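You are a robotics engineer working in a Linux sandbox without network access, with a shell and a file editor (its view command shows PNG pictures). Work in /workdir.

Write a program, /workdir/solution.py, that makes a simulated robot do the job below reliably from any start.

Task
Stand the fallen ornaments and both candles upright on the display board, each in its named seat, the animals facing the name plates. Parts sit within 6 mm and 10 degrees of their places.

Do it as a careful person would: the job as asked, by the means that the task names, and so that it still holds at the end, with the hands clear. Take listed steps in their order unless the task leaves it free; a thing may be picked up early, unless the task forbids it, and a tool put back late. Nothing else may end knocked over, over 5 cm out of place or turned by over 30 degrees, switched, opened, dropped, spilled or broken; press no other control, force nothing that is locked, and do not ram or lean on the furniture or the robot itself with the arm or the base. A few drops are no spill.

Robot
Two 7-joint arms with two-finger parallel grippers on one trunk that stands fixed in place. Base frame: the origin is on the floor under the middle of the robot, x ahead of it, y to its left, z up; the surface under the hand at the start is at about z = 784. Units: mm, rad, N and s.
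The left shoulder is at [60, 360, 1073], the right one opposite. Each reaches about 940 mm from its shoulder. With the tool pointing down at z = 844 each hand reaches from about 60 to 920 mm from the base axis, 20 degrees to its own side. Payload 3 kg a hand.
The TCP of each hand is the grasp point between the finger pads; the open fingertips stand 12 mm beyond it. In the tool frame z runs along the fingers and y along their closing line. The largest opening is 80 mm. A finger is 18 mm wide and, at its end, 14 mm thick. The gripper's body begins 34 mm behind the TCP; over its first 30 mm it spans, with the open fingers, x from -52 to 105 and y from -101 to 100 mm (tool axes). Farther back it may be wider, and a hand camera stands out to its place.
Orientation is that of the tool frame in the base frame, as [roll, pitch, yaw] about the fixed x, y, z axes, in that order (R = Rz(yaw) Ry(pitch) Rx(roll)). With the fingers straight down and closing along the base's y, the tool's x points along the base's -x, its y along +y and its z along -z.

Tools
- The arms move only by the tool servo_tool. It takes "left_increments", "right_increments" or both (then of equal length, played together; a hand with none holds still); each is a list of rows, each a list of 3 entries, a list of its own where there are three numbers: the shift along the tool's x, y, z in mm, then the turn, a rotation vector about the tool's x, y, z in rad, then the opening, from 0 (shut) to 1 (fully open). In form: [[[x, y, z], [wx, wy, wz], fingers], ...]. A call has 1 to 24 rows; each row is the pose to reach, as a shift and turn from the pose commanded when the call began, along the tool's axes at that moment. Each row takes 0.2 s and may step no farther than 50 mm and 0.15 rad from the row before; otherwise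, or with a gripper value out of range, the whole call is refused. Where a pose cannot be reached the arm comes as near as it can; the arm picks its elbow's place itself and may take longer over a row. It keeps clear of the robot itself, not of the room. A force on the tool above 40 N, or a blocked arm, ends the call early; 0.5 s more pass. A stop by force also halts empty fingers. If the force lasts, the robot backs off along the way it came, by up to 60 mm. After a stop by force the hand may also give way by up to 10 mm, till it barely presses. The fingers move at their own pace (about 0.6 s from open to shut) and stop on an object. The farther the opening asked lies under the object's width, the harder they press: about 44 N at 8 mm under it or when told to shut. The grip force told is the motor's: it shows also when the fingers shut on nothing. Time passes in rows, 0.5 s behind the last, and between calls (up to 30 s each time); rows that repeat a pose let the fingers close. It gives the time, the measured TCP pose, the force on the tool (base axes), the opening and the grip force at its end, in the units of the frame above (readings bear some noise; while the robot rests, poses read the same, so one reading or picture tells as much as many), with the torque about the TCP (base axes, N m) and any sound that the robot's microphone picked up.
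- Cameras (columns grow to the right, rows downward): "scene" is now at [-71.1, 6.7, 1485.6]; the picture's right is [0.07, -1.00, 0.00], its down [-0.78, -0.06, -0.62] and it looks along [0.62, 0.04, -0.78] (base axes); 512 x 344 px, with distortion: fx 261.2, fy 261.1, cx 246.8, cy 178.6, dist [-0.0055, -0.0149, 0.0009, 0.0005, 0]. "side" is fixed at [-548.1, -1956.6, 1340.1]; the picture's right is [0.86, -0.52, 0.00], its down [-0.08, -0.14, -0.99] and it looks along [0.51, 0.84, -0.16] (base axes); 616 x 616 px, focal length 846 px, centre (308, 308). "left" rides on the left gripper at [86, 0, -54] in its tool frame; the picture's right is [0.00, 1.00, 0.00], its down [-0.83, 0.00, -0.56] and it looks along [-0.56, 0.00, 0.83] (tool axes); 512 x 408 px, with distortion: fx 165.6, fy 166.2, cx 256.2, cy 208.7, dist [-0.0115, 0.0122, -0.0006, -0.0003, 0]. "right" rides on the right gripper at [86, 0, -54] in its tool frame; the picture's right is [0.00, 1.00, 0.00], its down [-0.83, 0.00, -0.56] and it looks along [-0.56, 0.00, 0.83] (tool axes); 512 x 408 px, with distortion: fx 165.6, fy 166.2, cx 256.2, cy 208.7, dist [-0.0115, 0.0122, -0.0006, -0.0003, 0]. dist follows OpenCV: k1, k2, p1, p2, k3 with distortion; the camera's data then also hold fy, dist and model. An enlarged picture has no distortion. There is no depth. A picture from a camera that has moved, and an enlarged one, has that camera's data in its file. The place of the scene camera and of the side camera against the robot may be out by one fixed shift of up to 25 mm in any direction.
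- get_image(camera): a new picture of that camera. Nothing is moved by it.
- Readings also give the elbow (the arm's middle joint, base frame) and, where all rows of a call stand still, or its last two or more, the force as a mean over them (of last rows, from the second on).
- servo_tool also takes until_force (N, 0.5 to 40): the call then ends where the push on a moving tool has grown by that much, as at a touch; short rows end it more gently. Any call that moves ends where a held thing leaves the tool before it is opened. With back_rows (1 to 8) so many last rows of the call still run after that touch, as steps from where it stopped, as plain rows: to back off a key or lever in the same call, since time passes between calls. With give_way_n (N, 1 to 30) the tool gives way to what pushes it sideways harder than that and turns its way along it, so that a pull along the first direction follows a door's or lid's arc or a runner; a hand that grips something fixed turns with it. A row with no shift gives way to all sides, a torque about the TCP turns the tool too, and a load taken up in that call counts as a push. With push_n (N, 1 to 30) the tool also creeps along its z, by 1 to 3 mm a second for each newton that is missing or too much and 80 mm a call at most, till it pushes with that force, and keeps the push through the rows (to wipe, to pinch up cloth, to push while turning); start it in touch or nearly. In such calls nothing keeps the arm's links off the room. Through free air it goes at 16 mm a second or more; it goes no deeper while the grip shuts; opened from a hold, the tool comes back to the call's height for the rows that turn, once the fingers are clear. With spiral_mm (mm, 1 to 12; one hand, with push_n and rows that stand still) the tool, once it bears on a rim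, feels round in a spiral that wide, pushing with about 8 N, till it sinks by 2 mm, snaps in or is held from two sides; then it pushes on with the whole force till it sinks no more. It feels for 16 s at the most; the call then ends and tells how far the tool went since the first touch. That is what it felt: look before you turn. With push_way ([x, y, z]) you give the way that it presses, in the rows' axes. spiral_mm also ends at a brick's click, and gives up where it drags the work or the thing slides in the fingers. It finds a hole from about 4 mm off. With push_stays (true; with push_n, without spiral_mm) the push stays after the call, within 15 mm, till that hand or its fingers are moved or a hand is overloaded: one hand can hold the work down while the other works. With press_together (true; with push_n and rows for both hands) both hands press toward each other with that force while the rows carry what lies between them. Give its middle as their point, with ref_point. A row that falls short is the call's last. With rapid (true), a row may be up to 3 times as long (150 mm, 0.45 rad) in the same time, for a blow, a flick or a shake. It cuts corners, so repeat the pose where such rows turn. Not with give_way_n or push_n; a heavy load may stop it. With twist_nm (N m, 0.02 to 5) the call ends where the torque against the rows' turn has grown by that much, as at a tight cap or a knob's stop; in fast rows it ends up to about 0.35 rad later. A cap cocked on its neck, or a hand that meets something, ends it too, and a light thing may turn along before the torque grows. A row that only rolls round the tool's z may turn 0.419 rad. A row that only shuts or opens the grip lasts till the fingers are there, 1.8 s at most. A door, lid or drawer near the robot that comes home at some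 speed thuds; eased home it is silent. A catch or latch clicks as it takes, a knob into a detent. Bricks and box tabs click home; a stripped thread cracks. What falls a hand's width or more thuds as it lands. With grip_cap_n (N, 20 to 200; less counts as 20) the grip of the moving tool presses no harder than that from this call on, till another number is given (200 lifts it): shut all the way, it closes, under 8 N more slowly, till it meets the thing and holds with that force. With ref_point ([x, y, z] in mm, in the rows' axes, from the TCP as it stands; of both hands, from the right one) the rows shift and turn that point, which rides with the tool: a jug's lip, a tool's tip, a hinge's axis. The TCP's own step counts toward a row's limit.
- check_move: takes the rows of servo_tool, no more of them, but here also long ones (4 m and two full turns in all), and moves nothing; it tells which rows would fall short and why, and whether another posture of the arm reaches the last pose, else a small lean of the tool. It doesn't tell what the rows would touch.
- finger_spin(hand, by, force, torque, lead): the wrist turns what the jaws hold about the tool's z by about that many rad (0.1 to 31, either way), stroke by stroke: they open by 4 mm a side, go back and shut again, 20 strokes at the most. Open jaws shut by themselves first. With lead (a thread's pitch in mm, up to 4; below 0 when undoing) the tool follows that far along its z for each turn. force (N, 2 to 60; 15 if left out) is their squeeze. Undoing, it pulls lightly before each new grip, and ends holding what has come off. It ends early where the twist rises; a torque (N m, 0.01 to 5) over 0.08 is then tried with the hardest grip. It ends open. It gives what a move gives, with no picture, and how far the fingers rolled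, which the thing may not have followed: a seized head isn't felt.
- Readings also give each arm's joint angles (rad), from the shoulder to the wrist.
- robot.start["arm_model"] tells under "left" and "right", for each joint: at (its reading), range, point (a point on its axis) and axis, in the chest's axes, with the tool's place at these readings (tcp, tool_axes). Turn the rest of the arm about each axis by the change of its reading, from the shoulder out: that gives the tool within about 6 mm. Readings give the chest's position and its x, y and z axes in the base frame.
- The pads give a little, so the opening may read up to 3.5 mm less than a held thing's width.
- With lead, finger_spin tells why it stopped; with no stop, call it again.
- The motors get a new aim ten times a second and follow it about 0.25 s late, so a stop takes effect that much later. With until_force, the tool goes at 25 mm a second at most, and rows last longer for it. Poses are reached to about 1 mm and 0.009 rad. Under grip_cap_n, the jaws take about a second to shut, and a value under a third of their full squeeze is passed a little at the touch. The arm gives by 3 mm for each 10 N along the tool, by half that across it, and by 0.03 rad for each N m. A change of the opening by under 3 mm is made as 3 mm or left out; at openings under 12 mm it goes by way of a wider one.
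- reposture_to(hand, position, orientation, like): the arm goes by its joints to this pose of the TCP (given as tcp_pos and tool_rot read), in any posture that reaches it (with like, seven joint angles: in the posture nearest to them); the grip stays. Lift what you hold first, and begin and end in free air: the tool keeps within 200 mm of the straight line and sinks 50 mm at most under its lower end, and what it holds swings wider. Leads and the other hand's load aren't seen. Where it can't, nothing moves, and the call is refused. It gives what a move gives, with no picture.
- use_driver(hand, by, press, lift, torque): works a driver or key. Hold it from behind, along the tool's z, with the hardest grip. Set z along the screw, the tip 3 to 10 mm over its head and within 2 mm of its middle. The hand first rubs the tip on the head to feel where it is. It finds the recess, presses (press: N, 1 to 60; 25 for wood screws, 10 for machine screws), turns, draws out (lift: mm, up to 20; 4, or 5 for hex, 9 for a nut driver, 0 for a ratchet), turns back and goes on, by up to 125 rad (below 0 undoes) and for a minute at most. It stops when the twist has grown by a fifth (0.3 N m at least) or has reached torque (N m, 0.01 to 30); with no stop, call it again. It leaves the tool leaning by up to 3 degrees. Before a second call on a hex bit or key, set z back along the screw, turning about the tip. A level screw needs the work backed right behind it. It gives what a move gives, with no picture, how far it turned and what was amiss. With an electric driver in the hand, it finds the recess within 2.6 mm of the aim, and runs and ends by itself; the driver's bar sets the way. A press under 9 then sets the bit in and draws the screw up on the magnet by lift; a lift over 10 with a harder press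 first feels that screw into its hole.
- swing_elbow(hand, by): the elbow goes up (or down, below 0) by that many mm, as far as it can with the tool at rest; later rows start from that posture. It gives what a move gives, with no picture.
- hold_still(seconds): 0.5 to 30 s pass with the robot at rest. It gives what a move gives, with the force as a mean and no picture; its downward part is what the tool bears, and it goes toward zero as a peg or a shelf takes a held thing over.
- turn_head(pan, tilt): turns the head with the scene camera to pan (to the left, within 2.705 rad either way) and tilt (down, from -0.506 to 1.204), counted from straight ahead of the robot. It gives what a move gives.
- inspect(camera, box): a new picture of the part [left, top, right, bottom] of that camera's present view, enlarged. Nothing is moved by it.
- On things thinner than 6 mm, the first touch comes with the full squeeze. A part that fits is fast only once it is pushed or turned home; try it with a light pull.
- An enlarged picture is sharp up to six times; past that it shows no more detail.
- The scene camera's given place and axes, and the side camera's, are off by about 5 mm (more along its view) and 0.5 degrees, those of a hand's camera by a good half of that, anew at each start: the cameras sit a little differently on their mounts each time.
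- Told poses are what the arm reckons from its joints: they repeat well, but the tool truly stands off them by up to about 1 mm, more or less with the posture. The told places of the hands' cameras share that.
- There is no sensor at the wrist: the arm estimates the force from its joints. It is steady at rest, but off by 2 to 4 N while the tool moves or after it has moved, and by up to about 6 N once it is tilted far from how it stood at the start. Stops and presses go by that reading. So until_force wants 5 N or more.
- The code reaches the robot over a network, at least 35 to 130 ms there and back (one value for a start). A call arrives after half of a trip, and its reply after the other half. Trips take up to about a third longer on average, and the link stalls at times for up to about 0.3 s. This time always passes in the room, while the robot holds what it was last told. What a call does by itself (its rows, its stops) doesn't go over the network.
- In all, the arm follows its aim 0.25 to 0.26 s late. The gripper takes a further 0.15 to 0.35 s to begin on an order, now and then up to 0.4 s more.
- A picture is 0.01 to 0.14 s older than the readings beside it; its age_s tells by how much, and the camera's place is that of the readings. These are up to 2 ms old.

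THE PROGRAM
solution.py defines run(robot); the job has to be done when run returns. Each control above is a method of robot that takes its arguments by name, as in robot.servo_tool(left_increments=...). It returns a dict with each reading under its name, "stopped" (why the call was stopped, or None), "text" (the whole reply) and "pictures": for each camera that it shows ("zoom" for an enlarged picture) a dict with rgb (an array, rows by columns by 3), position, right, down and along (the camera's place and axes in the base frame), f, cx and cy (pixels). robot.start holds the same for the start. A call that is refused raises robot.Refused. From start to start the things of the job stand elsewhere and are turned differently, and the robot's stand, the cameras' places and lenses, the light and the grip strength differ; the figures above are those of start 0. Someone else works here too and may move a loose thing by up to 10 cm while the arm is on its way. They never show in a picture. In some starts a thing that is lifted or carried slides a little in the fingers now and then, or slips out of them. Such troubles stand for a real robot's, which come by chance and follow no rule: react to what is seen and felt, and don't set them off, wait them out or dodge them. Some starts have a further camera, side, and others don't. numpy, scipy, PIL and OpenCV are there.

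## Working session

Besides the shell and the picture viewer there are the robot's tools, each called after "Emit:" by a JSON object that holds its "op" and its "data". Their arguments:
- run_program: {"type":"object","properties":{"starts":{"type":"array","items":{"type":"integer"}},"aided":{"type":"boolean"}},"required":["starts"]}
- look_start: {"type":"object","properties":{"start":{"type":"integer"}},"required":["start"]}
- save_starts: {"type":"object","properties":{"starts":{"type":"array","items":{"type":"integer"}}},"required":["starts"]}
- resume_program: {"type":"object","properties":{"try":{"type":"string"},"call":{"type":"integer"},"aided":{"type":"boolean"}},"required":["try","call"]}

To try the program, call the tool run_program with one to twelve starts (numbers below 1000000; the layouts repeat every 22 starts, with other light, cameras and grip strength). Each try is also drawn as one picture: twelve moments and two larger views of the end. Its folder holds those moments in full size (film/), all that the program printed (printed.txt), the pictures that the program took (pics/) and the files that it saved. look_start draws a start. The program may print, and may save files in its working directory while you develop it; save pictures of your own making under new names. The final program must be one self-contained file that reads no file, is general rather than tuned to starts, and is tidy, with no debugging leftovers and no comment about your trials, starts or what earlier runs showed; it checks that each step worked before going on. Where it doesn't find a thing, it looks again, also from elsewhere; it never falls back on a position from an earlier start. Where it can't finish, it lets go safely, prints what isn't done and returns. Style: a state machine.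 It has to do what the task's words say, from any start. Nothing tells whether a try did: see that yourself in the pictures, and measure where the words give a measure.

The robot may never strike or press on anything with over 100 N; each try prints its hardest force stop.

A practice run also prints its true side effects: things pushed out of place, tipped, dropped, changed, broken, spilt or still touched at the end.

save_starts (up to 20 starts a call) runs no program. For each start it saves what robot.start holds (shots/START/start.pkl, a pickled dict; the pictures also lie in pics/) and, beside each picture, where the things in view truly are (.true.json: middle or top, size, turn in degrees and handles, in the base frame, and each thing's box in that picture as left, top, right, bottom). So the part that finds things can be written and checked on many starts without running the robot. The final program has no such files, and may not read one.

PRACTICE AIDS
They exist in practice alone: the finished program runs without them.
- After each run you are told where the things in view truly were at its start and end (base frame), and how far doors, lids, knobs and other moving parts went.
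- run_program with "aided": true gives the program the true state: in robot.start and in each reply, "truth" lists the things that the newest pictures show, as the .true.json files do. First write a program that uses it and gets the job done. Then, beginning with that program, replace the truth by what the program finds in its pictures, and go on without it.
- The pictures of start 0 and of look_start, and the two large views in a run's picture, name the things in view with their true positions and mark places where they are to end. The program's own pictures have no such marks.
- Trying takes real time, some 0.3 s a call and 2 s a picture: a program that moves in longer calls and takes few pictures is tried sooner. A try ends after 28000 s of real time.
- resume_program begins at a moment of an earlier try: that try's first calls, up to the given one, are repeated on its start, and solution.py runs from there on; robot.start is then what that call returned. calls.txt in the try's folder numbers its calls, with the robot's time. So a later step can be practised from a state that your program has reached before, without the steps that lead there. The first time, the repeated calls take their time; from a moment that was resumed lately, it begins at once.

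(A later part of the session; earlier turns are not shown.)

```bash
cd /workdir && PYTHONPATH=tools python3 - <<'EOF'
from sub import *
between('src/64_survey.py', '''    screens = cell.screens() + [move_balls(hand.tool''', '''    for thing in cell.placed():
        if cell.on_board''', '''    def moved(board):
        return np.linalg.norm(apply(board @ inverse(cell.board), seen) - seen, axis=1).max() > 2.5

    screens = cell.screens() + [move_balls(hand.tool, hand.load_balls()) for hand in cell.hands.values() if hand.load]
    edges = board_edges(cell.board, view.eye)[0]
    seen = edges[view.sees(edges, screens)]
    board, met = calibrate(cell.board, [view], SLIDING_PLAY, FIXED, screens)
    if len(seen) < 0.15 * len(edges) or (met > 0.5 and not moved(board)):
        return True
    matched = match_board(view, cell.board, 110, range(-20, 21, 2), 4, screens)[0]
    views = close_views(view.camera, matched)
    guesses = [cell.board, board, calibrate(matched, views, SLIDING_PLAY, FIXED, screens)[0]]
    fits = [calibrate(guess, views, SLIDING_PLAY, FIXED, screens) for guess in guesses]
    board, met = max(fits, key=lambda one: one[1] - 0.1 * moved(one[0]))
    if met < 0.6 or not moved(board):
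        return True
''')
EOF
sed -n '/def board_stays/,$p' src/64_survey.py; grep -n "" runs/029_start13/log.txt | sed -n '325,420p' | cut -c1-210
```

```text
def board_stays(cell, view):
    """Checks in a wide picture of the head's that the board lies where it did. If not, it is found again."""
    def moved(board):
        return np.linalg.norm(apply(board @ inverse(cell.board), seen) - seen, axis=1).max() > 2.5

    screens = cell.screens() + [move_balls(hand.tool, hand.load_balls()) for hand in cell.hands.values() if hand.load]
    edges = board_edges(cell.board, view.eye)[0]
    seen = edges[view.sees(edges, screens)]
    board, met = calibrate(cell.board, [view], SLIDING_PLAY, FIXED, screens)
    if len(seen) < 0.15 * len(edges) or (met > 0.5 and not moved(board)):
        return True
    matched = match_board(view, cell.board, 110, range(-20, 21, 2), 4, screens)[0]
    views = close_views(view.camera, matched)
    guesses = [cell.board, board, calibrate(matched, views, SLIDING_PLAY, FIXED, screens)[0]]
    fits = [calibrate(guess, views, SLIDING_PLAY, FIXED, screens) for guess in guesses]
    board, met = max(fits, key=lambda one: one[1] - 0.1 * moved(one[0]))
    if met < 0.6 or not moved(board):
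        return True
    for thing in cell.placed():
        if cell.on_board(thing.pose[:3, 3]):
            thing.pose = board @ inverse(cell.board) @ thing.pose
    for camera in cell.cameras.values():
        camera.anchor = None
    cell.board = board
    return False
325:choose  call 638 view 193 t 950 real 1128
326:   locate flowers [194, 193] [0.49 0.53] moved [3.78 3.68] err[-88.   72.6 -62.4] tilt 87/89 yaw -53/-110.0
327:   plan flowers right lay cost 15.0 [ 640. -382.  840. -178.   33.  161.] at [-19.   0.  64.] lean 120 w 72
328:pick flowers call 642 view 195 t 956 real 1134
329:   locate flowers [195, 194, 193] [0.78 0.11 0.23] moved [18.63  0.68] err[-100.4   80.5  -51. ] tilt 88/89 yaw -60/-110.0
330:pick flowers call 646 view 196 t 962 real 1140
331:   locate flowers [196, 195, 194, 193] [0.87 0.8  0.11 0.24] moved [0.5  0.07] err[-100.3   80.6  -50.5] tilt 88/89 yaw -60/-110.0
332:   grip off [ 0.5  0.1 -0.5 -0.2  0.1  0.1] force [-2.0, 3.6, 0.1]
333:   grip 70.5 72.2 23.9 [-2.3, 3.4, 1.2]
334:lift flowers call 651 view 197 t 972 real 1149
335:route flowers call 654 view 197 t 979 real 1159
336:   plan flowers right place cost 0.9 [ 352.  141.  839. -178.   32.   41.] None
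337:place flowers call 654 view 197 t 979 real 1159
338:   watch (np.float64(6.2), array([296., -87., 139.])) 0.4s
339:   load flowers [198, 199] [0.76 0.49] moved [ 0.  -0.1  1.7  0.3  0.4  0. ] err[118.1  47.1 -53.7] tilt 88/88 yaw 175/130.0 w 70.5 2.2s
340:   load flowers [200, 201] [0.72 0.5 ] moved [-0.5 -0.1  0.9  1.5  2.5  1.5] err[118.8  47.5 -53.1] tilt 91/88 yaw 115/130.0 w 70.5 2.1s
341:   load flowers [202, 203] [0.71 0.52] moved [ 0.8  0.6 -0.  -1.5 -2.6 -1.4] err[114.2  48.4 -60. ] tilt 85/85 yaw -151/132.0 w 70.5 2.2s
342:      stop 677 servo_tool right stopped in row 9 (right hand): the force on the tool changed by as muc [353.1 142.1 840.2] [-0.2 -1.5 -4.3]
343:      stop 678 servo_tool right stopped in row 3 (right hand): the force on the tool changed by as muc [353.2 141.8 840.3] [ 0.1 -1.4 -3.4]
344:   lower -1.4 [ 1.1  0.4  0.9 -0.3  0.1 -0.1] [0.1, -1.4, -3.4]
345:   load flowers [204, 205] [0.8  0.57] moved [ 0.4 -0.5 -0.9  0.1 -4.6  1.7] err[115.4  44.3 -62.2] tilt 83/84 yaw -149/130.0 w 70.5 2.4s
346:verify flowers call 684 view 208 t 1020 real 1228
347:   locate flowers [206, 207] [0.83 0.74] moved [3.26 1.45] err[114.7  44.6 -62. ] tilt 83/84 yaw -150/131.0
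348:survey flowers call 684 view 208 t 1020 real 1228
349:      hop astray left [-0.11 -1.58  0.18  2.56  0.07  2.08 -0.18] [ 0.45 -1.5   0.1   2.56 -0.05  2.08  0.32]
350:      hop astray left [-0.11 -1.58  0.18  2.56  0.07  2.08 -0.18] [ 0.45 -1.5   0.1   2.56 -0.05  2.08  0.32]
351:      hop astray left [-0.11 -1.58  0.18  2.56  0.07  2.08 -0.18] [ 0.45 -1.5   0.1   2.56 -0.05  2.08  0.32]
352:   panda SEAT; rhino SEAT; lion SEAT; spray SEAT; candle SEAT; candle SEAT; tiger SEAT; flowers [366. 155. 815.]
353:choose  call 694 view 209 t 1038 real 1244
354:   locate flowers [210, 209] [0.85 0.33] moved [1.59 0.53] err[115.6  44.6 -60.7] tilt 84/84 yaw -152/131.0
355:   plan flowers left pass cost 12.6 [ 366.  153.  836. -179.   16.   41.] at [-19.   0.  44.] lean 100 w 66
356:pick flowers call 698 view 211 t 1045 real 1262
357:   locate flowers [211, 210, 209] [0.85 0.76 0.33] moved [0.44 0.28] err[115.4  44.9 -60.8] tilt 84/84 yaw -149/131.0
358:   grip off [-0.4  0.4 -0.2 -0.1  0.2  0. ] force [0.5, -0.9, 0.3]
359:   grip 65.9 66.0 24.1 [0.6, -0.4, 0.1]
360:lift flowers call 704 view 212 t 1066 real 1277
361:route flowers call 705 view 212 t 1068 real 1280
362:   plan flowers left pass_on cost 5.5 [403.  11. 968. 180.  65.  30.] at [19. -0. 64.] lean 80 w 71
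363:pass_on flowers call 705 view 212 t 1068 real 1281
364:   load flowers [212, 213] [0.76 0.6 ] moved [-0.8 -0.  -0.6 -0.8  3.3  0.1] err[  55.4  -16.6 -126. ] tilt 38/38 yaw -149/120.0 w 65.5 2.1s
365:   grip off [ 0.8 -0.   0.  -0.1 -0.1  0.3] force [-5.6, 2.9, -0.1]
366:   grip 69.9 71.1 24.2 [-5.5, 2.8, -0.1]
367:route flowers call 729 view 214 t 1112 real 1339
368:   plan flowers right place cost 2.7 [ 549. -382.  859.  180.  -80. -180.] None
369:place flowers call 729 view 214 t 1112 real 1339
370:      stop 735 reposture_to right stopped (right hand): the arm was blocked; the commanded pose is now t [ 542.6 -383.2  906.6] [-0.6 -2.5 -7.3]
371:      HOPFAIL right [ 0.3   0.76 -0.06  1.58 -0.69  2.24 -0.07] [-0.02  1.01 -0.01  1.14 -0.04  2.38 -0.04] [ 0.05  0.99 -0.01  1.2  -0.2   2.37 -0.1 ] -51.0 -75.0 -67.0 other [-0.2  -1.01 -0.02  2.85 -0.02
372:   TROUBLE stopped (right hand): the arm was blocked; the commanded pose is now the measured one
373:recover flowers call 735 view 214 t 1124 real 1354
374:lift flowers call 740 view 214 t 1137 real 1372
375:      stop 741 servo_tool right stopped in row 8 (right hand): the force on the tool changed by as muc [ 344.4 -379.  1105.5] [  2.2  -3.7 -10.4]
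376:      stop 742 servo_tool right stopped in row 2 (right hand): the force on the tool changed by as muc [ 344.2 -379.3 1107. ] [-0.5 -3.8 -1.9]
377:      stop 743 servo_tool right stopped in row 3 (right hand): the force on the tool changed by as muc [ 344.6 -379.3 1108.3] [ 2.4 -4.  -8.1]
378:      stop 744 servo_tool right stopped in row 2 (right hand): the force on the tool changed by as muc [ 344.5 -379.2 1110.5] [-1.1 -4.1 -3.2]
379:      stop 745 servo_tool right stopped in row 2 (right hand): the force on the tool changed by as muc [ 345.9 -379.6 1109.1] [ 3.4 -4.4 -9.2]
380:route flowers call 745 view 214 t 1144 real 1380
381:   plan flowers right place cost 2.6 [ 530. -401.  859.  180.  -80.   90.] None
382:place flowers call 745 view 214 t 1144 real 1380
383:      stop 746 servo_tool right stopped in row 3 (right hand): the force on the tool changed by as muc [ 345.  -379.7 1113.1] [ 0.4 -4.2 -4.9]
384:      stop 747 servo_tool right stopped in row 2 (right hand): the force on the tool changed by as muc [ 343.9 -379.5 1115.9] [-1.9 -2.7 -3.5]
385:      stop 748 servo_tool right stopped in row 2 (right hand): the force on the tool changed by as muc [ 344.4 -379.3 1116.9] [-1.3 -4.5 -3. ]
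386:      stop 749 servo_tool right stopped in row 3 (right hand): the force on the tool changed by as muc [ 344.5 -379.8 1121.4] [-0.8 -3.9 -3.3]
387:      stop 750 servo_tool right stopped in row 2 (right hand): the force on the tool changed by as muc [ 345.8 -379.5 1121.2] [ 3.7 -2.7 -9.4]
388:   watch (np.float64(7.6), array([160., 297.,  70.])) 0.4s
389:   board [214] [ 0.16 -0.13  0.   -0.   -0.   -0.11] 0.53
390:   load flowers [215, 216] [0.36 0.61] moved [-10.5   0.7   5.1   3.6   1.6  -1.1] err[ 51.6 -67.7 -81.5] tilt 2/25 yaw -87/-177.0 w 71.6 2.9s
391:   load flowers [217, 218] [0.32 0.62] moved [ 0.8  0.6 -1.1  0.9  0.   1.5] err[ 46.2 -73.3 -77.8] tilt 2/27 yaw -89/-180.0 w 71.6 3.0s
392:   load flowers [219, 220] [0.35 0.63] moved [ 6.7  1.9 -1.6  0.7 -0.   1.7] err[ 47.  -73.1 -71.7] tilt 2/26 yaw -89/179.0 w 71.6 3.0s
393:      stop 774 servo_tool right stopped in row 3 (right hand): the force on the tool changed by as muc [ 527.5 -403.4  871. ] [-1.2  0.1  0.7]
394:      stop 775 servo_tool right stopped in row 3 (right hand): the force on the tool changed by as muc [ 527.6 -403.4  870.9] [-2.4  0.   1.4]
395:   lower 8.5 [ 8.1  1.2 -2.1  0.1 -0.1 -0. ] [-2.4, 0.0, 1.4]
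396:   load flowers [221, 222] [0.4  0.59] moved [-7.6  2.   5.1  1.1 -8.   2.8] err[ 47.1 -81.5 -92.3] tilt 9/29 yaw -89/178.0 w 70.7 3.0s
397:   load flowers [223, 224] [0.31 0.51] moved [ 2.2  0.8 -0.5 -0.3  2.3 -1.1] err[ 54.  -66.7 -96.5] tilt 3/23 yaw -90/176.0 w 70.7 3.1s
398:   load flowers [225, 226] [0.31 0.55] moved [ -1.2   2.3  -3.5   4.3 -17.8   0.7] err[  51.6  -86.2 -101.6] tilt 18/25 yaw -87/176.0 w 70.7 3.5s
399:lift flowers call 787 view 227 t 1200 real 1481
400:route flowers call 788 view 227 t 1202 real 1484
401:abandon flowers call 788 view 227 t 1202 real 1484
402:      stop 789 servo_tool right stopped in row 11 (right hand): the force on the tool changed by as mu [ 524.  -406.9  870.3] [-2.4  0.7 -3.4]
403:      stop 790 servo_tool right stopped in row 1 (right hand): the force on the tool changed by as muc [ 523.8 -407.1  870.5] [-2.1  0.6 -3.4]
404:   TROUBLE there was no way on for the flowers
405:recover flowers call 792 view 227 t 1211 real 1494
406:survey flowers call 792 view 227 t 1211 real 1494
407:   panda SEAT; rhino SEAT; lion [ 523. -209.  827.]; spray SEAT; candle SEAT; candle SEAT; tiger SEAT; flowers [ 529. -397.  831.]
408:choose  call 823 view 242 t 1251 real 1540
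409:   locate lion [243, 242] [0.88 0.37] moved [1.95 0.55] err[ 0.9 -0.6 -0.7] tilt 0/0 yaw -180/180.0
410:   sits True [-0.2 -0.2  0.7  0.5  1.1  0.6] err[ 1.1 -0.5 -0.5] tilt 1/0 yaw -179/180.0
411:survey lion call 826 view 244 t 1256 real 1546
412:   panda SEAT; rhino SEAT; lion SEAT; spray SEAT; candle SEAT; candle SEAT; tiger SEAT; flowers [ 529. -397.  831.]
413:choose  call 831 view 247 t 1262 real 1554
414:   locate flowers [248, 247] [0.62 0.43] moved [14.01 10.41] err[  39.4 -123.4  -95.1] tilt 27/36 yaw -90/174.0
415:   plan flowers right stand cost 4.2 [ 536. -401.  848. -179.  -53.   89.] at [19. -0. 64.] lean 80 w 71
416:pick flowers call 835 view 249 t 1268 real 1560
417:   TROUBLE the flowers is not where it was
418:recover flowers call 841 view 254 t 1274 real 1570
419:survey flowers call 841 view 254 t 1274 real 1570
420:   panda SEAT; rhino SEAT; lion SEAT; spray SEAT; candle SEAT; candle SEAT; tiger SEAT; flowers [ 502. -229.  825.]
```

```bash
cd /workdir && cat dev/potfit.py | head -50; cat > /tmp/ws.py <<'EOF'
d=load_rec('029_start13'); shape=SHAPES['flowers']; ims=[]
for i in (215,219,225):
    views=[d['view'](i),d['view'](i+1)]; r=views[0].rec; T,w,q,nm,believed=r['hands']['right']; pads=backed(T,-PAD_MIDDLE)
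    scr=[move_balls(p,SHAPES[n].balls) for n,p in r['things'] if p is not None]
    res=[]; t=time.time()
    for sw in range(-45,46,9):
        for ac,al in ((0,0),(8,0),(-8,0),(0,6),(0,-6)):
            g=pads@pose(turn(Y,sw),(ac,0,al))@inverse(pads)@believed
            f=fit(shape,g,views,HELD_PLAY,scr,(8,*NEAR_SEARCH),pads); s=[agreement(shape,f,v,scr) for v in views]
            res.append((np.mean(s),sw,ac,al,s,f))
    res.sort(key=lambda x:-x[0]); print(i,time.time()-t,[ (x['centre'],x['tilt']) for x in r['truth'] if 'flower' in x['name']])
    for x in res[:6]: print('  ',np.round(x[:4],2),np.round(x[4],2),six(inverse(pads)@x[5]@inverse(believed)@pads).round(1),round(math.degrees(math.acos(x[5][2,2]))),apply(x[5],(-50.2,-40.3,163.5)).round())
    ims+=[show(v,shape,res[0][5],400,[move_balls(res[0][5],shape.foliage)]) for v in views]
cv2.imwrite('/workdir/viz/m.png',np.hstack([np.vstack(ims[k:k+2]) for k in (0,2,4)]))
EOF
tools/run.sh /tmp/ws.py
```

```text
sh=SHAPES['flowers']; ims=[]; M=np.array([-50.2,-40.3,163.5])
for run in ('026_start0','026_start1','026_start13','026_start8'):
    d=load_rec(run); V=d['views']
    idx=[i for i,r in enumerate(V) if r.get('fitted',(0,))[0]=='flowers']
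    for i in idx[::2][:10]:
        c=cell_at(d,i); vs=[d['view'](i),d['view'](i+1)]; h=V[i+1]['cam']; tool=V[i]['hands'][h][0]; bel=V[i]['hands'][h][4]
        if run=='026_start8' and c.on_board(bel[:3,3]): continue
        sft=[]
        for v in vs:
            v.camera.cell=c; v.told=camera_frame(v.rec['picture']); e=v.told; anchored(v.camera,v,sh,bel); sft.append((apply(v.told@inverse(e),bel[:3,3])-bel[:3,3]).round(1))
        tr=[t for t in V[i+1]['truth'] if 'flower' in t['name']][0]; scr=c.screens(); t=time.time()
        f=fit_held(sh,bel,backed(tool,-3),vs,scr); off=np.array([518,round((c.board[1,3]-5)/10)*10+5,801])-c.board[:3,3]
        print(run[4:],i,*sft,np.array([agreement(sh,f,v,scr) for v in vs]),six(inverse(nearest(SEATS[-1].poses(c.board),f))@f).round(1) if c.on_board(f[:3,3]) else '','tilt',round(math.acos(f[2,2])/DEG,1),tr['tilt'],'mid err',(apply(f,M)+off-tr['centre']).round(0))
215 3.3044815063476562 [([478.0, -311.0, 951.0], 25)]
   [  0.52 -36.     0.     0.  ] [0.44 0.59] [ -5.5   0.6  -1.   -6.4 -43.6   5.5] 44 [ 501. -281.  924.]
   [  0.51 -45.     0.     0.  ] [0.45 0.58] [ -2.1   1.8  -3.1   1.9 -49.1   1.9] 49 [ 492. -284.  920.]
   [  0.49 -45.     0.     6.  ] [0.4  0.58] [ -0.3   1.2   3.5  -4.  -45.7   2.5] 46 [ 497. -276.  924.]
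   [  0.49 -45.     0.    -6.  ] [0.38 0.6 ] [ -2.7   2.   -6.2   0.1 -48.    5.6] 48 [ 496. -286.  923.]
   [  0.48 -45.    -8.     0.  ] [0.36 0.6 ] [ -9.    1.2  -1.2  -2.7 -48.5   5. ] 49 [ 497. -281.  913.]
   [  0.44 -36.    -8.     0.  ] [0.29 0.59] [-13.6   0.7  -0.3  -2.7 -40.4  -3.1] 41 [ 491. -285.  919.]
219 3.197044849395752 [([483.0, -308.0, 930.0], 26)]
   [  0.54 -27.     0.    -6.  ] [0.34 0.74] [  1.6   2.3  -9.    0.7 -21.9  -2.6] 22 [ 490. -313.  946.]
   [  0.51 -18.     0.    -6.  ] [0.37 0.65] [  0.    1.   -8.5   1.7 -24.1  -1.2] 24 [ 490. -311.  942.]
   [  0.5 -18.   -8.    0. ] [0.32 0.68] [-10.6  -2.8  -3.5   1.4 -19.   -1.7] 19 [ 485. -313.  938.]
   [0.49 0.   8.   0.  ] [0.35 0.63] [ 6.5  1.5 -1.6  1.2 -0.2  1.7] 2 [ 493. -334.  983.]
   [ 0.48 -9.    0.   -6.  ] [0.31 0.64] [ -0.2  -0.1  -5.5   1.1 -10.8   0. ] 10 [ 490. -323.  962.]
   [  0.43 -45.     0.     0.  ] [0.48 0.39] [  0.7  -0.5  -1.4  -2.6 -45.2  -2.6] 45 [ 494. -288.  900.]
225 3.1241750717163086 [([477.0, -311.0, 942.0], 25)]
   [  0.55 -27.     0.    -6.  ] [0.44 0.65] [  0.8   0.6  -9.8   6.5 -33.3  -2.7] 34 [ 488. -305.  919.]
   [  0.53 -27.    -8.     0.  ] [0.46 0.6 ] [  3.    3.6  -8.    4.7 -26.3  -1.2] 27 [ 493. -308.  934.]
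   [  0.53 -18.     0.    -6.  ] [0.45 0.6 ] [  0.1   0.3  -9.1   7.2 -33.2  -2.3] 34 [ 488. -304.  919.]
   [  0.45 -18.    -8.     0.  ] [0.36 0.54] [ -6.8   1.4  -2.1   4.6 -20.7   0.6] 21 [ 493. -309.  935.]
   [  0.45 -45.     0.     6.  ] [0.25 0.64] [  5.4  -0.8  -0.8   7.8 -48.8  -5.3] 49 [ 490. -288.  892.]
   [ 0.43 -9.    0.   -6.  ] [0.28 0.59] [  7.6   2.5  -6.6   3.3 -12.4   0.7] 13 [ 492. -321.  962.]
```

View /workdir/viz/m.png

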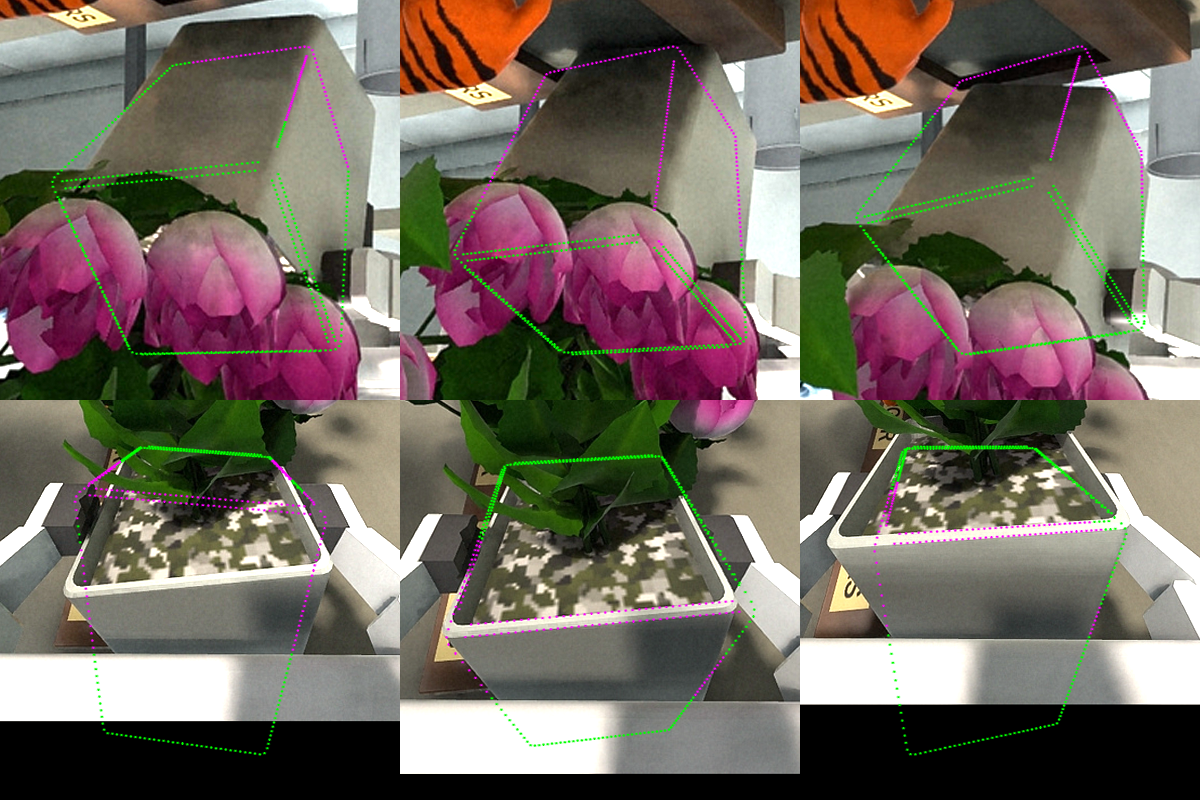

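```bash
cd /workdir && python3 - <<'EOF'
import re,glob
import numpy as np
for f in sorted(glob.glob('runs/02[3-9]*/log.txt')):
    L=open(f).read().split('\n')
    for k,l in enumerate(L):
        m=re.match(r'\s+load (\w+) (\[.*?\]) (\[.*?\]) moved \[(.*?)\](.*)',l)
        if m:
            v=np.array(m[4].split(),float)
            if np.abs(v[:3]).max()>5 or np.abs(v[3:]).max()>9: print(f[5:-8],k+1,m[1],m[2],m[3],v,m[5][:70])
        if 'slipped' in l or 'left the tool' in l: print(f[5:-8],k+1,l[:140])
EOF
```

```text
023_start13 7 900 [ 1.79  0.6  -1.02  2.31  2.32 -0.09  1.78] astray 113.0 low 829.0 -> ok [ 1.12  0.39 -0.38  2.17  0.67  0.85 -0.31] stopped (left hand)
024_start2 361 flowers [247, 248] [0.51 0.61] [-1.3  0.9 -1.1 -0.2 10.   0.1]  err[118.1  64.5 -32.8] tilt 95/96 yaw 35/137.0 w 61.1 1.1s
026_start1 81 spray [63, 64] [0.78 0.  ] [-18.8  -1.   -6.2  -9.5   2.2   3.8]  err[-4.1  2.5 -3.5] tilt 5/1 yaw -10/-6.0 w 25.6 0.8s
026_start1 302 tiger [169, 170] [0.86 0.82] [ -1.9  -0.4   1.  -11.1   0.1  -4.9]  err[ 0.  -1.2 -1. ] tilt 12/10 yaw -177/-178.0 w 24.8 0.6s
026_start1 373 flowers [203, 204] [0.4  0.65] [ 20.3   2.3   5.6   6.7 -11.3  -1.4]  err[  42.9  -30.8 -110.1] tilt 11/7 yaw -84/180.0 w 69.5 1.4s
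026_start1 401 flowers [210, 211] [0.5  0.63] [ 4.9  2.1  0.9 15.2 -6.4  5.9]  err[  33.5  -40.9 -124.9] tilt 11/6 yaw -75/180.0 w 69.8 1.3s
026_start1 407 flowers [212, 213] [0.36 0.61] [-0.1 -0.2  1.9 -9.6 -0.7 -7.4]  err[  64.6  -16.4 -118.8] tilt 8/11 yaw -69/-165.0 w 69.8 1.2s
026_start1 423 flowers [220, 221] [0.54 0.46] [38.4 -1.  53.8 -1.7 15.4 -2.9]  err[ 42.4  22.6 -85.7] tilt 16/3 yaw -90/-179.0 w 69.8 1.2s
026_start1 463 flowers [228, 229] [0.41 0.66] [ 2.9 -2.8  6.6 -2.9  9.3  0.6]  err[ 42.4  18.4 -93.6] tilt 10/4 yaw -98/-177.0 w 69.5 1.6s
026_start1 473 flowers [232, 233] [0.46 0.62] [ 1.1 11.3 -2.   6.   1.7 -4.2]  err[ 35.5  25.3 -92.8] tilt 3/12 yaw -58/-145.0 w 68.8 1.5s
026_start13 14       stop 53 servo_tool right stopped in row 8 (right hand): the held thing left the tool; the comma [679.6 -46.  845.9] [0.1 1.5 0. ]
026_start13 15    TROUBLE stopped in row 8 (right hand): the held thing left the tool; the commanded pose is now the measured one
026_start13 21    TROUBLE the panda slipped out of the right hand
026_start13 174       stop 319 reposture_to left stopped (left hand): the held thing left the tool; the commanded pose  [824.   89.6 860.2] [ 2.6 -0.2 -1.1]
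026_start13 175    TROUBLE the candle slipped out of the left hand
026_start13 358 flowers [195, 196] [0.64 0.87] [ 5.7  2.3 -3.1  0.6  1.3  5.7]  err[  27.1  -45.4 -129.2] tilt 6/6 yaw -90/-179.0 w 68.6 0.3s
026_start8 234 tiger [141, 142] [0.84 0.91] [ 2.9  0.9  1.7  9.8 -0.9 -5.1]  err[-0.7 -1.8 -0.2] tilt 11/11 yaw -179/-179.0 w 24.4 0.7s
026_start8 344 flowers [184, 185] [0.65 0.78] [ 5.4  0.1 -1.5  2.3 -2.3 -7. ]  err[  58.7  -48.5 -115.5] tilt 7/8 yaw -87/-176.0 w 70.6 0.7s
027_start8 5 flowers [2, 3] [0.57 0.6 ] [ 12.3   0.    0.3   3.  -13.    0. ]  err[  44.5  -47.1 -113.4] tilt 13/4 yaw -88/178.0 w 69.2 1.2s
029_start1 167       stop 369 reposture_to left stopped (left hand): the held thing left the tool; the commanded pose  [628.5  79.9 885.5] [ 1.3 -0.6  4. ]
029_start1 169    TROUBLE the candle slipped out of the left hand
029_start1 259 tiger [168, 169] [0.84 0.82] [ -3.5   0.1   1.2 -14.    1.   -4.9]  err[ 0.1 -0.9 -0.9] tilt 15/14 yaw -178/-178.0 w 24.1 0.6s
029_start13 254       stop 503 servo_tool right stopped in row 6 (right hand): the held thing left the tool; the comma [ 854.5 -151.3  835.6] [-0.8  1.8 -0.
029_start13 255    TROUBLE the tiger slipped out of the right hand
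029_start13 272 tiger [164, 165] [0.73 0.84] [ 6.  -0.3  0.5 -2.7 -1.8  3.3]  err[ 1.3 -1.   0.7] tilt 84/84 yaw -64/-64.0 w 30.2 0.6s
029_start13 320       stop 633 servo_tool right stopped in row 9 (right hand): the held thing left the tool; the comma [ 614.1 -372.3  889.7] [-1.7  2.3  0.
029_start13 321    TROUBLE the flowers slipped out of the right hand
029_start13 390 flowers [215, 216] [0.36 0.61] [-10.5   0.7   5.1   3.6   1.6  -1.1]  err[ 51.6 -67.7 -81.5] tilt 2/25 yaw -87/-177.0 w 71.6 2.9s
029_start13 392 flowers [219, 220] [0.35 0.63] [ 6.7  1.9 -1.6  0.7 -0.   1.7]  err[ 47.  -73.1 -71.7] tilt 2/26 yaw -89/179.0 w 71.6 3.0s
029_start13 396 flowers [221, 222] [0.4  0.59] [-7.6  2.   5.1  1.1 -8.   2.8]  err[ 47.1 -81.5 -92.3] tilt 9/29 yaw -89/178.0 w 70.7 3.0s
029_start13 398 flowers [225, 226] [0.31 0.55] [ -1.2   2.3  -3.5   4.3 -17.8   0.7]  err[  51.6  -86.2 -101.6] tilt 18/25 yaw -87/176.0 w 70.7 3.5s
029_start2 79       stop 197 reposture_to left stopped (left hand): the held thing left the tool; the commanded pose  [570.9 186.4 870.9] [-1.3  0.1 -0.8]
029_start2 81    TROUBLE the spray slipped out of the left hand
029_start2 103       stop 238 reposture_to left stopped (left hand): the held thing left the tool; the commanded pose  [368.2 145.3 889.7] [1.4 1.5 2.4]
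029_start2 105    TROUBLE stopped (left hand): the held thing left the tool; the commanded pose is now the measured one
029_start2 112    TROUBLE the spray slipped out of the left hand
029_start2 128       stop 264 reposture_to left stopped (left hand): the held thing left the tool; the commanded pose  [515.9 204.8 960.9] [-0.2  1.3  0.3]
029_start2 130    TROUBLE the spray slipped out of the left hand
029_start2 147 spray [93, 94] [0.52 0.43] [-14.6  -0.2   2.5   1.    0.2   0.3]  err[-0.6 -1.4 -0.9] tilt 1/1 yaw 1/180.0 w 34.6 0.8s
029_start2 202       stop 410 reposture_to left stopped (left hand): the held thing left the tool; the commanded pose  [715.   71.3 874. ] [-1.3  0.6  1.8]
029_start2 204    TROUBLE the candle slipped out of the left hand
029_start2 327       stop 659 reposture_to right stopped (right hand): the held thing left the tool; the commanded pose [734.7  27.5 904.3] [-0.5 -0.4  2. 
029_start2 329    TROUBLE the tiger slipped out of the right hand
029_start3 145 spray [96, 97] [0.69 0.58] [-5.6  0.  11.   0.9  0.3 -1.6]  err[-0.   0.7  2.1] tilt 0/0 yaw 2/0.0 w 34.5 0.8s
029_start3 156 spray [106, 107] [0.63 0.64] [-1.9 -0.2 -6.7  0.6  6.7  0.2]  err[-1.4  0.1  5.4] tilt 7/1 yaw 0/-2.0 w 34.5 0.9s
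029_start3 158 spray [108, 109] [0.75 0.65] [ 1.8  0.4  5.8 -0.2 -7.1 -0.6]  err[-0.9  2.4  1.4] tilt 7/7 yaw 0/-3.0 w 34.5 0.8s
029_start4 263 tiger [175, 176] [0.9  0.84] [-2.9  0.1  0.9 -9.9  1.4 -5.9]  err[ 0.3 -0.4 -0.2] tilt 11/10 yaw -176/-176.0 w 24.5 0.6s
029_start5 90 spray [75, 76] [0.77 0.27] [-16.2   0.8  -7.7   2.2   1.9   2.4]  err[-1.9  1.1 -0.3] tilt 3/0 yaw 2/6.0 w 23.2 0.8s
029_start5 222 tiger [156, 157] [0.87 0.83] [ -2.6   0.6   0.7 -10.1   1.3  -5.6]  err[-0.5 -0.7  0.3] tilt 11/11 yaw -176/-176.0 w 24.6 0.6s
029_start8 147 spray [119, 120] [0.66 0.48] [ 6.4 -0.4  4.5 -2.2 -9.3  4.8]  err[-1.5  4.4 -1.5] tilt 9/16 yaw -5/0.0 w 34.7 0.9s
029_start8 168 spray [136, 137] [0.74 0.58] [ -1.7   3.8 -10.6   2.4 -24.2 -12.8]  err[-1.9 -0.9  2.7] tilt 26/28 yaw 39/42.0 w 34.7 0.8s
029_start8 212 spray [174, 175] [0.6  0.43] [ 5.8  0.   3.  -2.2 -8.1  5.4]  err[-1.9  4.3 -0.8] tilt 8/17 yaw -6/0.0 w 34.7 1.0s
029_start8 376 tiger [271, 272] [0.88 0.75] [ -2.4  -0.4   0.1 -11.1   0.8  -4.6]  err[-0.9 -0.8 -0.6] tilt 12/13 yaw -177/-177.0 w 24.1 0.8s
```

```bash
cd /workdir && grep -n "" runs/029_start8/log.txt | sed -n '118,240p' | grep -v "stop " | cut -c1-175
```

```text
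119:   lower 2.5 [ 1.6  0.1 -1.9 -0.1  0.  -0.1] [4.3, -1.6, 2.4]
120:   load spray [96, 97] [0.75 0.64] moved [ 0.5  1.3 -3.7  3.2  2.7 -3.2] err[1.4 0.1 4.7] tilt 3/1 yaw 5/-4.0 w 34.7 0.9s
121:   sits False [0.6 1.5 5.8 2.6 0.1 4.8] err[1.4 0.1 4.7] tilt 3/1 yaw 5/-4.0
122:   load spray [98, 99] [0.79 0.69] moved [-0.1 -1.1  3.5 -2.2 -2.2  2.6] err[0.8 1.2 1.4] tilt 2/3 yaw -3/-9.0 w 34.7 0.4s
123:   load spray [100, 101] [0.8  0.68] moved [-1.  -0.6  1.7 -2.1  0.9  2.7] err[ 0.8  1.2 -0.4] tilt 1/1 yaw -4/-6.0 w 34.7 0.4s
126:   lower 6.7 [ 3.4  0.5 -5.8 -0.2  0.3  0.2] [1.9, -1.1, -0.2]
127:   load spray [102, 103] [0.86 0.69] moved [ 0.2  1.3 -1.9  1.8 -0.2 -2.1] err[1.5 0.2 1.4] tilt 0/2 yaw 2/-2.0 w 34.7 0.4s
128:   load spray [104, 105] [0.77 0.71] moved [-0.2 -0.7  0.5 -2.6  0.7  2.4] err[0.8 0.6 1. ] tilt 1/2 yaw -3/-5.0 w 34.7 0.5s
129:   load spray [106, 107] [0.79 0.82] moved [ 0.7 -0.   0.6  1.1 -2.2 -2.1] err[0.9 1.7 0.7] tilt 2/2 yaw 2/-1.0 w 34.7 0.4s
132:   lower 7.6 [ 4.5  0.7 -6.1 -0.1 -0.2 -0.1] [1.9, 0.1, 1.3]
133:   load spray [108, 109] [0.74 0.77] moved [-0.1 -0.4  0.7 -1.   0.3  1.1] err[ 0.4  1.  -0. ] tilt 0/0 yaw -2/-4.0 w 34.7 0.4s
134:   load spray [110, 111] [0.71 0.68] moved [-4.  -0.2 -2.1  0.6  7.   0.6] err[ 0.7 -0.6 -0.2] tilt 7/0 yaw -0/-2.0 w 34.7 0.8s
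135:   load spray [112, 113] [0.68 0.63] moved [-0.2 -0.3  0.3  0.6  2.7  1. ] err[-0.   0.7 -0.9] tilt 3/7 yaw -1/-2.0 w 34.7 0.9s
138:   lower 3.2 [ 1.9 -0.2 -2.6  0.1  0.1  0.1] [2.3, -0.6, 2.9]
139:   load spray [114, 115] [0.7  0.58] moved [ 1.4  0.9 -2.1  0.6 -0.3  1.6] err[-0.5  0.6  1.7] tilt 1/10 yaw -1/-2.0 w 34.7 0.9s
140:   sits False [-1.3  2.5  5.7 -0.1  1.4 -1.2] err[-0.5  0.6  1.7] tilt 1/10 yaw -1/-2.0
141:   load spray [116, 117] [0.64 0.39] moved [-3.  -1.   1.4 -0.4  5.4  0.3] err[-0.2  0.2 -1.1] tilt 6/10 yaw -0/-1.0 w 34.7 0.9s
142:lift spray call 330 view 118 t 458 real 553
143:route spray call 331 view 118 t 460 real 557
144:   plan spray left place cost 1.0 [529. 361. 870. 177. -24.  92.] None
145:place spray call 331 view 118 t 460 real 557
146:   watch (np.float64(8.9), array([ 162., -281.,  101.])) 0.3s
147:   load spray [119, 120] [0.66 0.48] moved [ 6.4 -0.4  4.5 -2.2 -9.3  4.8] err[-1.5  4.4 -1.5] tilt 9/16 yaw -5/0.0 w 34.7 0.9s
148:   load spray [121, 122] [0.73 0.63] moved [-2.8 -0.1  2.7  0.4  4.   0.1] err[-2.2  5.4 -4.6] tilt 4/7 yaw 0/5.0 w 34.7 0.9s
149:   load spray [123, 124] [0.69 0.65] moved [-0.5 -1.   0.4 -0.2  3.2  0.5] err[-3.3  6.1 -5.7] tilt 3/11 yaw -0/5.0 w 34.7 0.9s
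152:   lower 2.8 [ 1.2  0.1 -2.5  0.1 -0.2  0.1] [1.0, -1.1, 1.1]
153:   load spray [125, 126] [0.79 0.36] moved [ 0.1 -0.3  0.4  0.5  2.9  2.5] err[-4.6  7.5 -6.4] tilt 3/14 yaw -2/5.0 w 34.7 0.9s
154:   sits False [-2.8  4.   2.7  2.6  1.9 -1.9] err[-4.6  7.5 -6.4] tilt 3/14 yaw -2/5.0
155:   load spray [127, 128] [0.75 0.44] moved [ 4.2  0.7 -0.7  1.2  1.3  1.4] err[-5.7 11.6 -3.4] tilt 2/17 yaw -0/8.0 w 34.7 0.9s
156:   load spray [129, 130] [0.71 0.43] moved [-2.  -0.5  1.8  0.3  4.6  1.2] err[-5.7 11.9 -6.5] tilt 5/19 yaw -1/8.0 w 34.7 0.9s
159:   lower 2.1 [ 0.8  0.4 -1.9  0.1  0.3 -0.1] [1.8, -2.2, 1.5]
160:   load spray [131, 132] [0.83 0.36] moved [ 2.9 -0.6 -1.1  0.7  0.2 -0.2] err[-7.1 13.7 -5.1] tilt 1/23 yaw 0/9.0 w 34.7 0.9s
161:   sits False [-2.3  3.   3.9  0.3  0.7  0.6] err[-7.1 13.7 -5.1] tilt 1/23 yaw 0/9.0
162:   load spray [133, 134] [0.67 0.42] moved [ 0.8 -1.1  0.7  0.1  3.8  2.4] err[-8.9 15.8 -5.5] tilt 4/24 yaw -2/9.0 w 34.7 0.9s
163:lift spray call 375 view 135 t 509 real 639
164:route spray call 376 view 135 t 511 real 644
165:   plan spray left place cost 0.3 [375. 141. 863. 171. -12. 133.] None
166:place spray call 376 view 135 t 511 real 644
167:   watch (np.float64(6.3), array([-308., -103.,   97.])) 0.3s
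168:   load spray [136, 137] [0.74 0.58] moved [ -1.7   3.8 -10.6   2.4 -24.2 -12.8] err[-1.9 -0.9  2.7] tilt 26/28 yaw 39/42.0 w 34.7 0.8s
169:lift spray call 388 view 138 t 529 real 670
170:route spray call 388 view 138 t 529 real 670
171:   plan spray left place cost 1.0 [530. 357. 867. 175. -37.  94.] None
172:place spray call 388 view 138 t 529 real 670
173:   watch (np.float64(11.1), array([ 161., -277.,  104.])) 0.3s
174:   load spray [139, 140] [0.58 0.82] moved [ 1.   1.3  2.7 -1.7 -1.9 -3.6] err[0.4 0.8 0.8] tilt 4/4 yaw 1/0.0 w 34.7 0.8s
175:   load spray [141, 142] [0.66 0.7 ] moved [-1.2  1.6 -2.1  1.4  3.3  1. ] err[ 0.8 -0.3  2.5] tilt 3/1 yaw 0/-1.0 w 34.7 0.8s
176:   load spray [143, 144] [0.79 0.69] moved [ 0.9  0.1  0.5  2.2 -0.4 -2.7] err[0.7 0.5 2.5] tilt 1/3 yaw 4/-1.0 w 34.7 0.4s
179:   lower 8.4 [ 5.1  0.7 -6.7 -0.2 -0.3 -0. ] [2.6, 0.5, 0.9]
180:   load spray [145, 146] [0.83 0.75] moved [ 0.6 -1.1  2.  -0.1 -1.9 -1.7] err[0.4 2.  1.2] tilt 3/3 yaw 1/-5.0 w 34.7 0.4s
181:   load spray [147, 148] [0.76 0.63] moved [-0.9  1.  -1.   1.6  1.7 -0.1] err[1.2 0.7 2. ] tilt 2/1 yaw 1/-6.0 w 34.7 0.9s
182:   load spray [149, 150] [0.76 0.65] moved [ 0.5 -0.8  1.  -2.8  0.1  3.4] err[1.  2.  0.6] tilt 0/3 yaw -4/-7.0 w 34.7 0.4s
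185:   lower 7.6 [ 4.2  0.6 -6.3  0.3  0.1  0. ] [1.5, -1.1, 0.7]
186:   load spray [151, 152] [0.76 0.8 ] moved [ 0.8 -0.2  0.2 -0.8 -2.6 -1.1] err[1.  1.5 0.9] tilt 3/2 yaw 0/-2.0 w 34.7 0.4s
187:   load spray [153, 154] [0.76 0.68] moved [-2.   0.2 -1.3  0.9  3.4  0.3] err[0.7 0.5 1.3] tilt 3/1 yaw 0/-3.0 w 34.7 0.8s
188:   load spray [155, 156] [0.79 0.73] moved [ 1.9  0.3  0.1  0.6 -2.5 -1.2] err[1.  1.6 2.2] tilt 2/3 yaw 1/-3.0 w 34.7 0.3s
191:   lower 9.2 [ 5.2  0.4 -7.7 -0.   0.3 -0.3] [3.4, -0.3, 0.4]
192:   load spray [157, 158] [0.78 0.61] moved [-2.6  0.6 -1.1  3.2  4.1 -3.3] err[1.4 0.1 1.6] tilt 4/1 yaw 5/-4.0 w 34.7 0.9s
193:   load spray [159, 160] [0.77 0.67] moved [ 1.9 -0.4  0.8 -2.9 -3.2  2.6] err[1.5 1.6 2.5] tilt 3/5 yaw -4/-9.0 w 34.7 0.4s
194:   load spray [161, 162] [0.76 0.67] moved [-0.4 -0.2  1.5 -1.9  0.8  3.2] err[0.5 1.5 0.6] tilt 1/1 yaw -4/-6.0 w 34.7 0.4s
197:   lower 7.3 [ 4.1  1.  -6.   0.2 -0.1 -0.1] [2.3, 0.6, 0.9]
198:   load spray [163, 164] [0.68 0.7 ] moved [ 0.3 -0.5  0.4 -0.7 -1.8 -1. ] err[0.7 1.5 0.2] tilt 2/2 yaw 0/-2.0 w 34.7 0.9s
199:   load spray [165, 166] [0.69 0.64] moved [-2.2 -0.3 -0.9  0.3  5.5  0.3] err[ 0.7  1.1 -0.4] tilt 6/0 yaw -0/-2.0 w 34.7 0.9s
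200:   load spray [167, 168] [0.7  0.62] moved [-1.5 -0.1 -0.4  1.4  4.   0.9] err[-0.6  1.6  0.3] tilt 4/6 yaw -0/-2.0 w 34.7 0.9s
203:   lower 4.1 [ 2.3  0.4 -3.4  0.1  0.   0.1] [2.6, -0.4, 0.8]
204:   load spray [169, 170] [0.69 0.28] moved [-1.8  0.1 -0.6 -0.2  2.4  2.7] err[-0.7  0.4 -0.3] tilt 3/10 yaw -2/-2.0 w 34.7 1.1s
205:   sits False [-1.3  3.7  3.8  2.5  1.2 -2.4] err[-0.7  0.4 -0.3] tilt 3/10 yaw -2/-2.0
206:   load spray [171, 172] [0.64 0.43] moved [-0.6 -0.8  0.  -0.4  4.2  0. ] err[-1.8  1.6 -1.2] tilt 4/13 yaw -0/0.0 w 34.7 1.0s
207:lift spray call 473 view 173 t 602 real 798
208:route spray call 474 view 173 t 605 real 801
209:   plan spray left place cost 1.3 [529. 360. 870. 177. -23.  92.] None
210:place spray call 474 view 173 t 605 real 801
211:   watch (np.float64(9.0), array([ 161., -281.,  101.])) 0.3s
212:   load spray [174, 175] [0.6  0.43] moved [ 5.8  0.   3.  -2.2 -8.1  5.4] err[-1.9  4.3 -0.8] tilt 8/17 yaw -6/0.0 w 34.7 1.0s
213:   load spray [176, 177] [0.65 0.65] moved [-2.1 -0.3  3.4  0.3  3.2 -0.3] err[-2.7  5.7 -4.5] tilt 3/10 yaw 0/6.0 w 34.7 1.1s
214:   load spray [178, 179] [0.65 0.53] moved [0.7 0.1 1.7 0.3 1.9 0.9] err[-3.4  8.2 -5.7] tilt 2/12 yaw -0/6.0 w 34.7 1.2s
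217:   lower 2.4 [ 1.3 -0.2 -2.1 -0.2  0.1 -0.2] [3.4, -1.2, 0.6]
218:   load spray [180, 181] [0.75 0.41] moved [-1.  -0.3 -0.8  0.4  1.1 -0.4] err[-3.2  7.5 -5.3] tilt 1/14 yaw 1/6.0 w 34.7 1.0s
219:   sits True [-0.8  0.5  2.7  1.1  0.1  0.7] err[-3.2  7.5 -5.3] tilt 1/14 yaw 1/6.0
220:verify spray call 500 view 184 t 633 real 848
221:   locate spray [182, 183] [0.8 0.7] moved [16.83  3.48] err[0.4 1.6 1. ] tilt 0/0 yaw -3/-2.0
222:   TROUBLE the spray does not stand in its seat
223:recover spray call 500 view 184 t 633 real 849
224:survey spray call 500 view 184 t 633 real 849
225:   panda SEAT; rhino [669. -28. 809.]; lion SEAT; spray [534. 341. 856.]; candle [801.  73. 816.]; candle [802. 203. 810.]; tiger [874. -38. 802.]; flowers [ 659. -157.  8
226:choose  call 507 view 185 t 645 real 858
227:   locate rhino [186, 185] [0.85 0.77] moved [0.27 0.07] err[ 0.8 -0.4 -0.6] tilt 120/119 yaw -172/-172.0
228:   locate spray [188, 187] [0.87 0.76] moved [1.03 0.34] err[0.2 0.5 1. ] tilt 1/0 yaw -2/-2.0
229:   plan spray left seat cost 3.2 [ 534.  340.  875. -180.  -40.   87.] at [ 0.  0. 73.] lean 40 w 35
230:pick spray call 517 view 189 t 661 real 874
231:   locate spray [189, 188, 187] [0.94 0.55 0.47] moved [3.78 0.68] err[0.6 0.5 4.8] tilt 0/0 yaw -2/-2.0
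232:   grip off [-0.1 -0.8  0.3  0.1  0.1  0.2] force [3.8, -2.0, 2.8]
233:   grip 34.7 35.2 42.3 [2.9, -2.0, 2.0]
234:lift spray call 522 view 190 t 671 real 884
235:route spray call 523 view 190 t 673 real 887
236:   plan spray left place cost 0.9 [530. 356. 867. 180. -40.  90.] None
237:place spray call 523 view 190 t 673 real 887
238:   watch (np.float64(11.2), array([ 161., -277.,  104.])) 0.2s
239:   load spray [191, 192] [0.64 0.68] moved [-1.9  1.1  3.7  2.5 -0.4 -2.6] err[0.9 1.8 0.6] tilt 0/0 yaw 4/0.0 w 34.7 0.9s
240:   load spray [193, 194] [0.69 0.66] moved [-1.2  1.  -2.   0.8  3.   0.7] err[0.8 0.5 1.4] tilt 3/0 yaw 0/-4.0 w 34.7 0.9s
```

```bash
cd /workdir && cat dev/view.py; tools/run.sh dev/view.py 029_start8 108 109 110 111 112 113 114 115 131 132 191 192; grep -n "" runs/029_start8/log.txt | sed -n '100,118p' | grep -v "stop " | cut -c1-175
```

```text
d=load_rec(sys.argv[1]); ims=[]
for a in sys.argv[2:]:
    i=int(a.split(':')[0]); v=d['view'](i); r=v.rec
    if 'fitted' in r: name,f=r['fitted']
    else:
        name=a.split(':')[1] if ':' in a else r['tag'].split()[-1]
        P=[p for n,p in d['views'][min(i+1,len(d['views'])-1)]['things'] if n==name and p is not None]
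        f=min(P,key=lambda p:np.linalg.norm(v.pixels(p[None,:3,3])-v.size/2)) if P else None
    im=v.rgb[:,:,::-1].copy(); im=cv2.convertScaleAbs(im,alpha=120/max(im.mean(),50)); k=400/im.shape[1]; im=cv2.resize(im,(400,int(im.shape[0]*k)),interpolation=cv2.INTER_AREA)
    if f is not None:
        p=SHAPES[name].outline(f,v.eye)[0]; s=v.sees(p,[move_balls(f,SHAPES[name].foliage)])
        for u,q in zip(v.pixels(p)*k,s): cv2.circle(im,tuple(np.clip(u*8,-9999,9999).astype(int)),5,(255,0,255) if q else (0,255,0),-1,cv2.LINE_AA,3)
    cv2.putText(im,f"{i} {r['cam']} {r['tag']}",(3,14),0,.45,(0,255,255),1); ims.append(np.pad(im,((0,320-im.shape[0]),(0,0),(0,0))))
while len(ims)%4: ims.append(ims[0]*0)
cv2.imwrite('/workdir/viz/m.png',np.vstack([np.hstack(ims[i:i+4]) for i in range(0,len(ims),4)]))
100:   locate spray [82, 81, 80] [0.9  0.75 0.42] moved [3.59 0.25] err[-0.3 -1.5  2.6] tilt 1/0 yaw -4/-4.0
101:   grip off [ 0.3  0.1  0.1  0.  -0.3  0.1] force [2.5, -2.2, 0.5]
102:   grip 34.7 35.2 41.9 [3.2, -1.5, 0.6]
103:lift spray call 243 view 83 t 380 real 434
104:route spray call 244 view 83 t 382 real 436
105:   plan spray left place cost 1.0 [530. 356. 867. 180. -40.  90.] None
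106:place spray call 244 view 83 t 382 real 436
107:   watch (np.float64(11.2), array([ 161., -276.,  104.])) 0.2s
108:   load spray [84, 85] [0.61 0.68] moved [-0.5  1.3  2.6  2.7  0.7 -2.3] err[0.6 0.5 0.2] tilt 1/1 yaw 3/0.0 w 34.7 0.8s
109:   load spray [86, 87] [0.71 0.72] moved [-0.6  0.2  0.4  0.4  1.1 -0.6] err[ 0.4  1.3 -0. ] tilt 1/1 yaw 1/-4.0 w 34.7 0.4s
110:   load spray [88, 89] [0.69 0.67] moved [-2.7  0.1 -2.5  0.9  5.7  0.6] err[ 0.2 -0.5  0.4] tilt 6/1 yaw -0/-4.0 w 34.7 0.8s
113:   lower 5.1 [ 2.6 -0.2 -4.5 -0.1 -0.4  0.1] [1.6, -1.0, 1.5]
114:   load spray [90, 91] [0.77 0.6 ] moved [ 3.2  0.6  0.7  0.1 -5.6 -0.6] err[0.9 0.7 1.6] tilt 6/7 yaw 0/-4.0 w 34.7 0.8s
115:   load spray [92, 93] [0.76 0.62] moved [-0.8 -0.6  1.1 -1.3  1.1  2.1] err[0.9 1.2 0.4] tilt 1/1 yaw -3/-5.0 w 34.7 0.3s
116:   load spray [94, 95] [0.8 0.7] moved [ 0.9  0.3 -0.7  0.7 -1.4 -1.8] err[1.3 1.3 0.9] tilt 2/2 yaw 2/-2.0 w 34.7 0.4s
```

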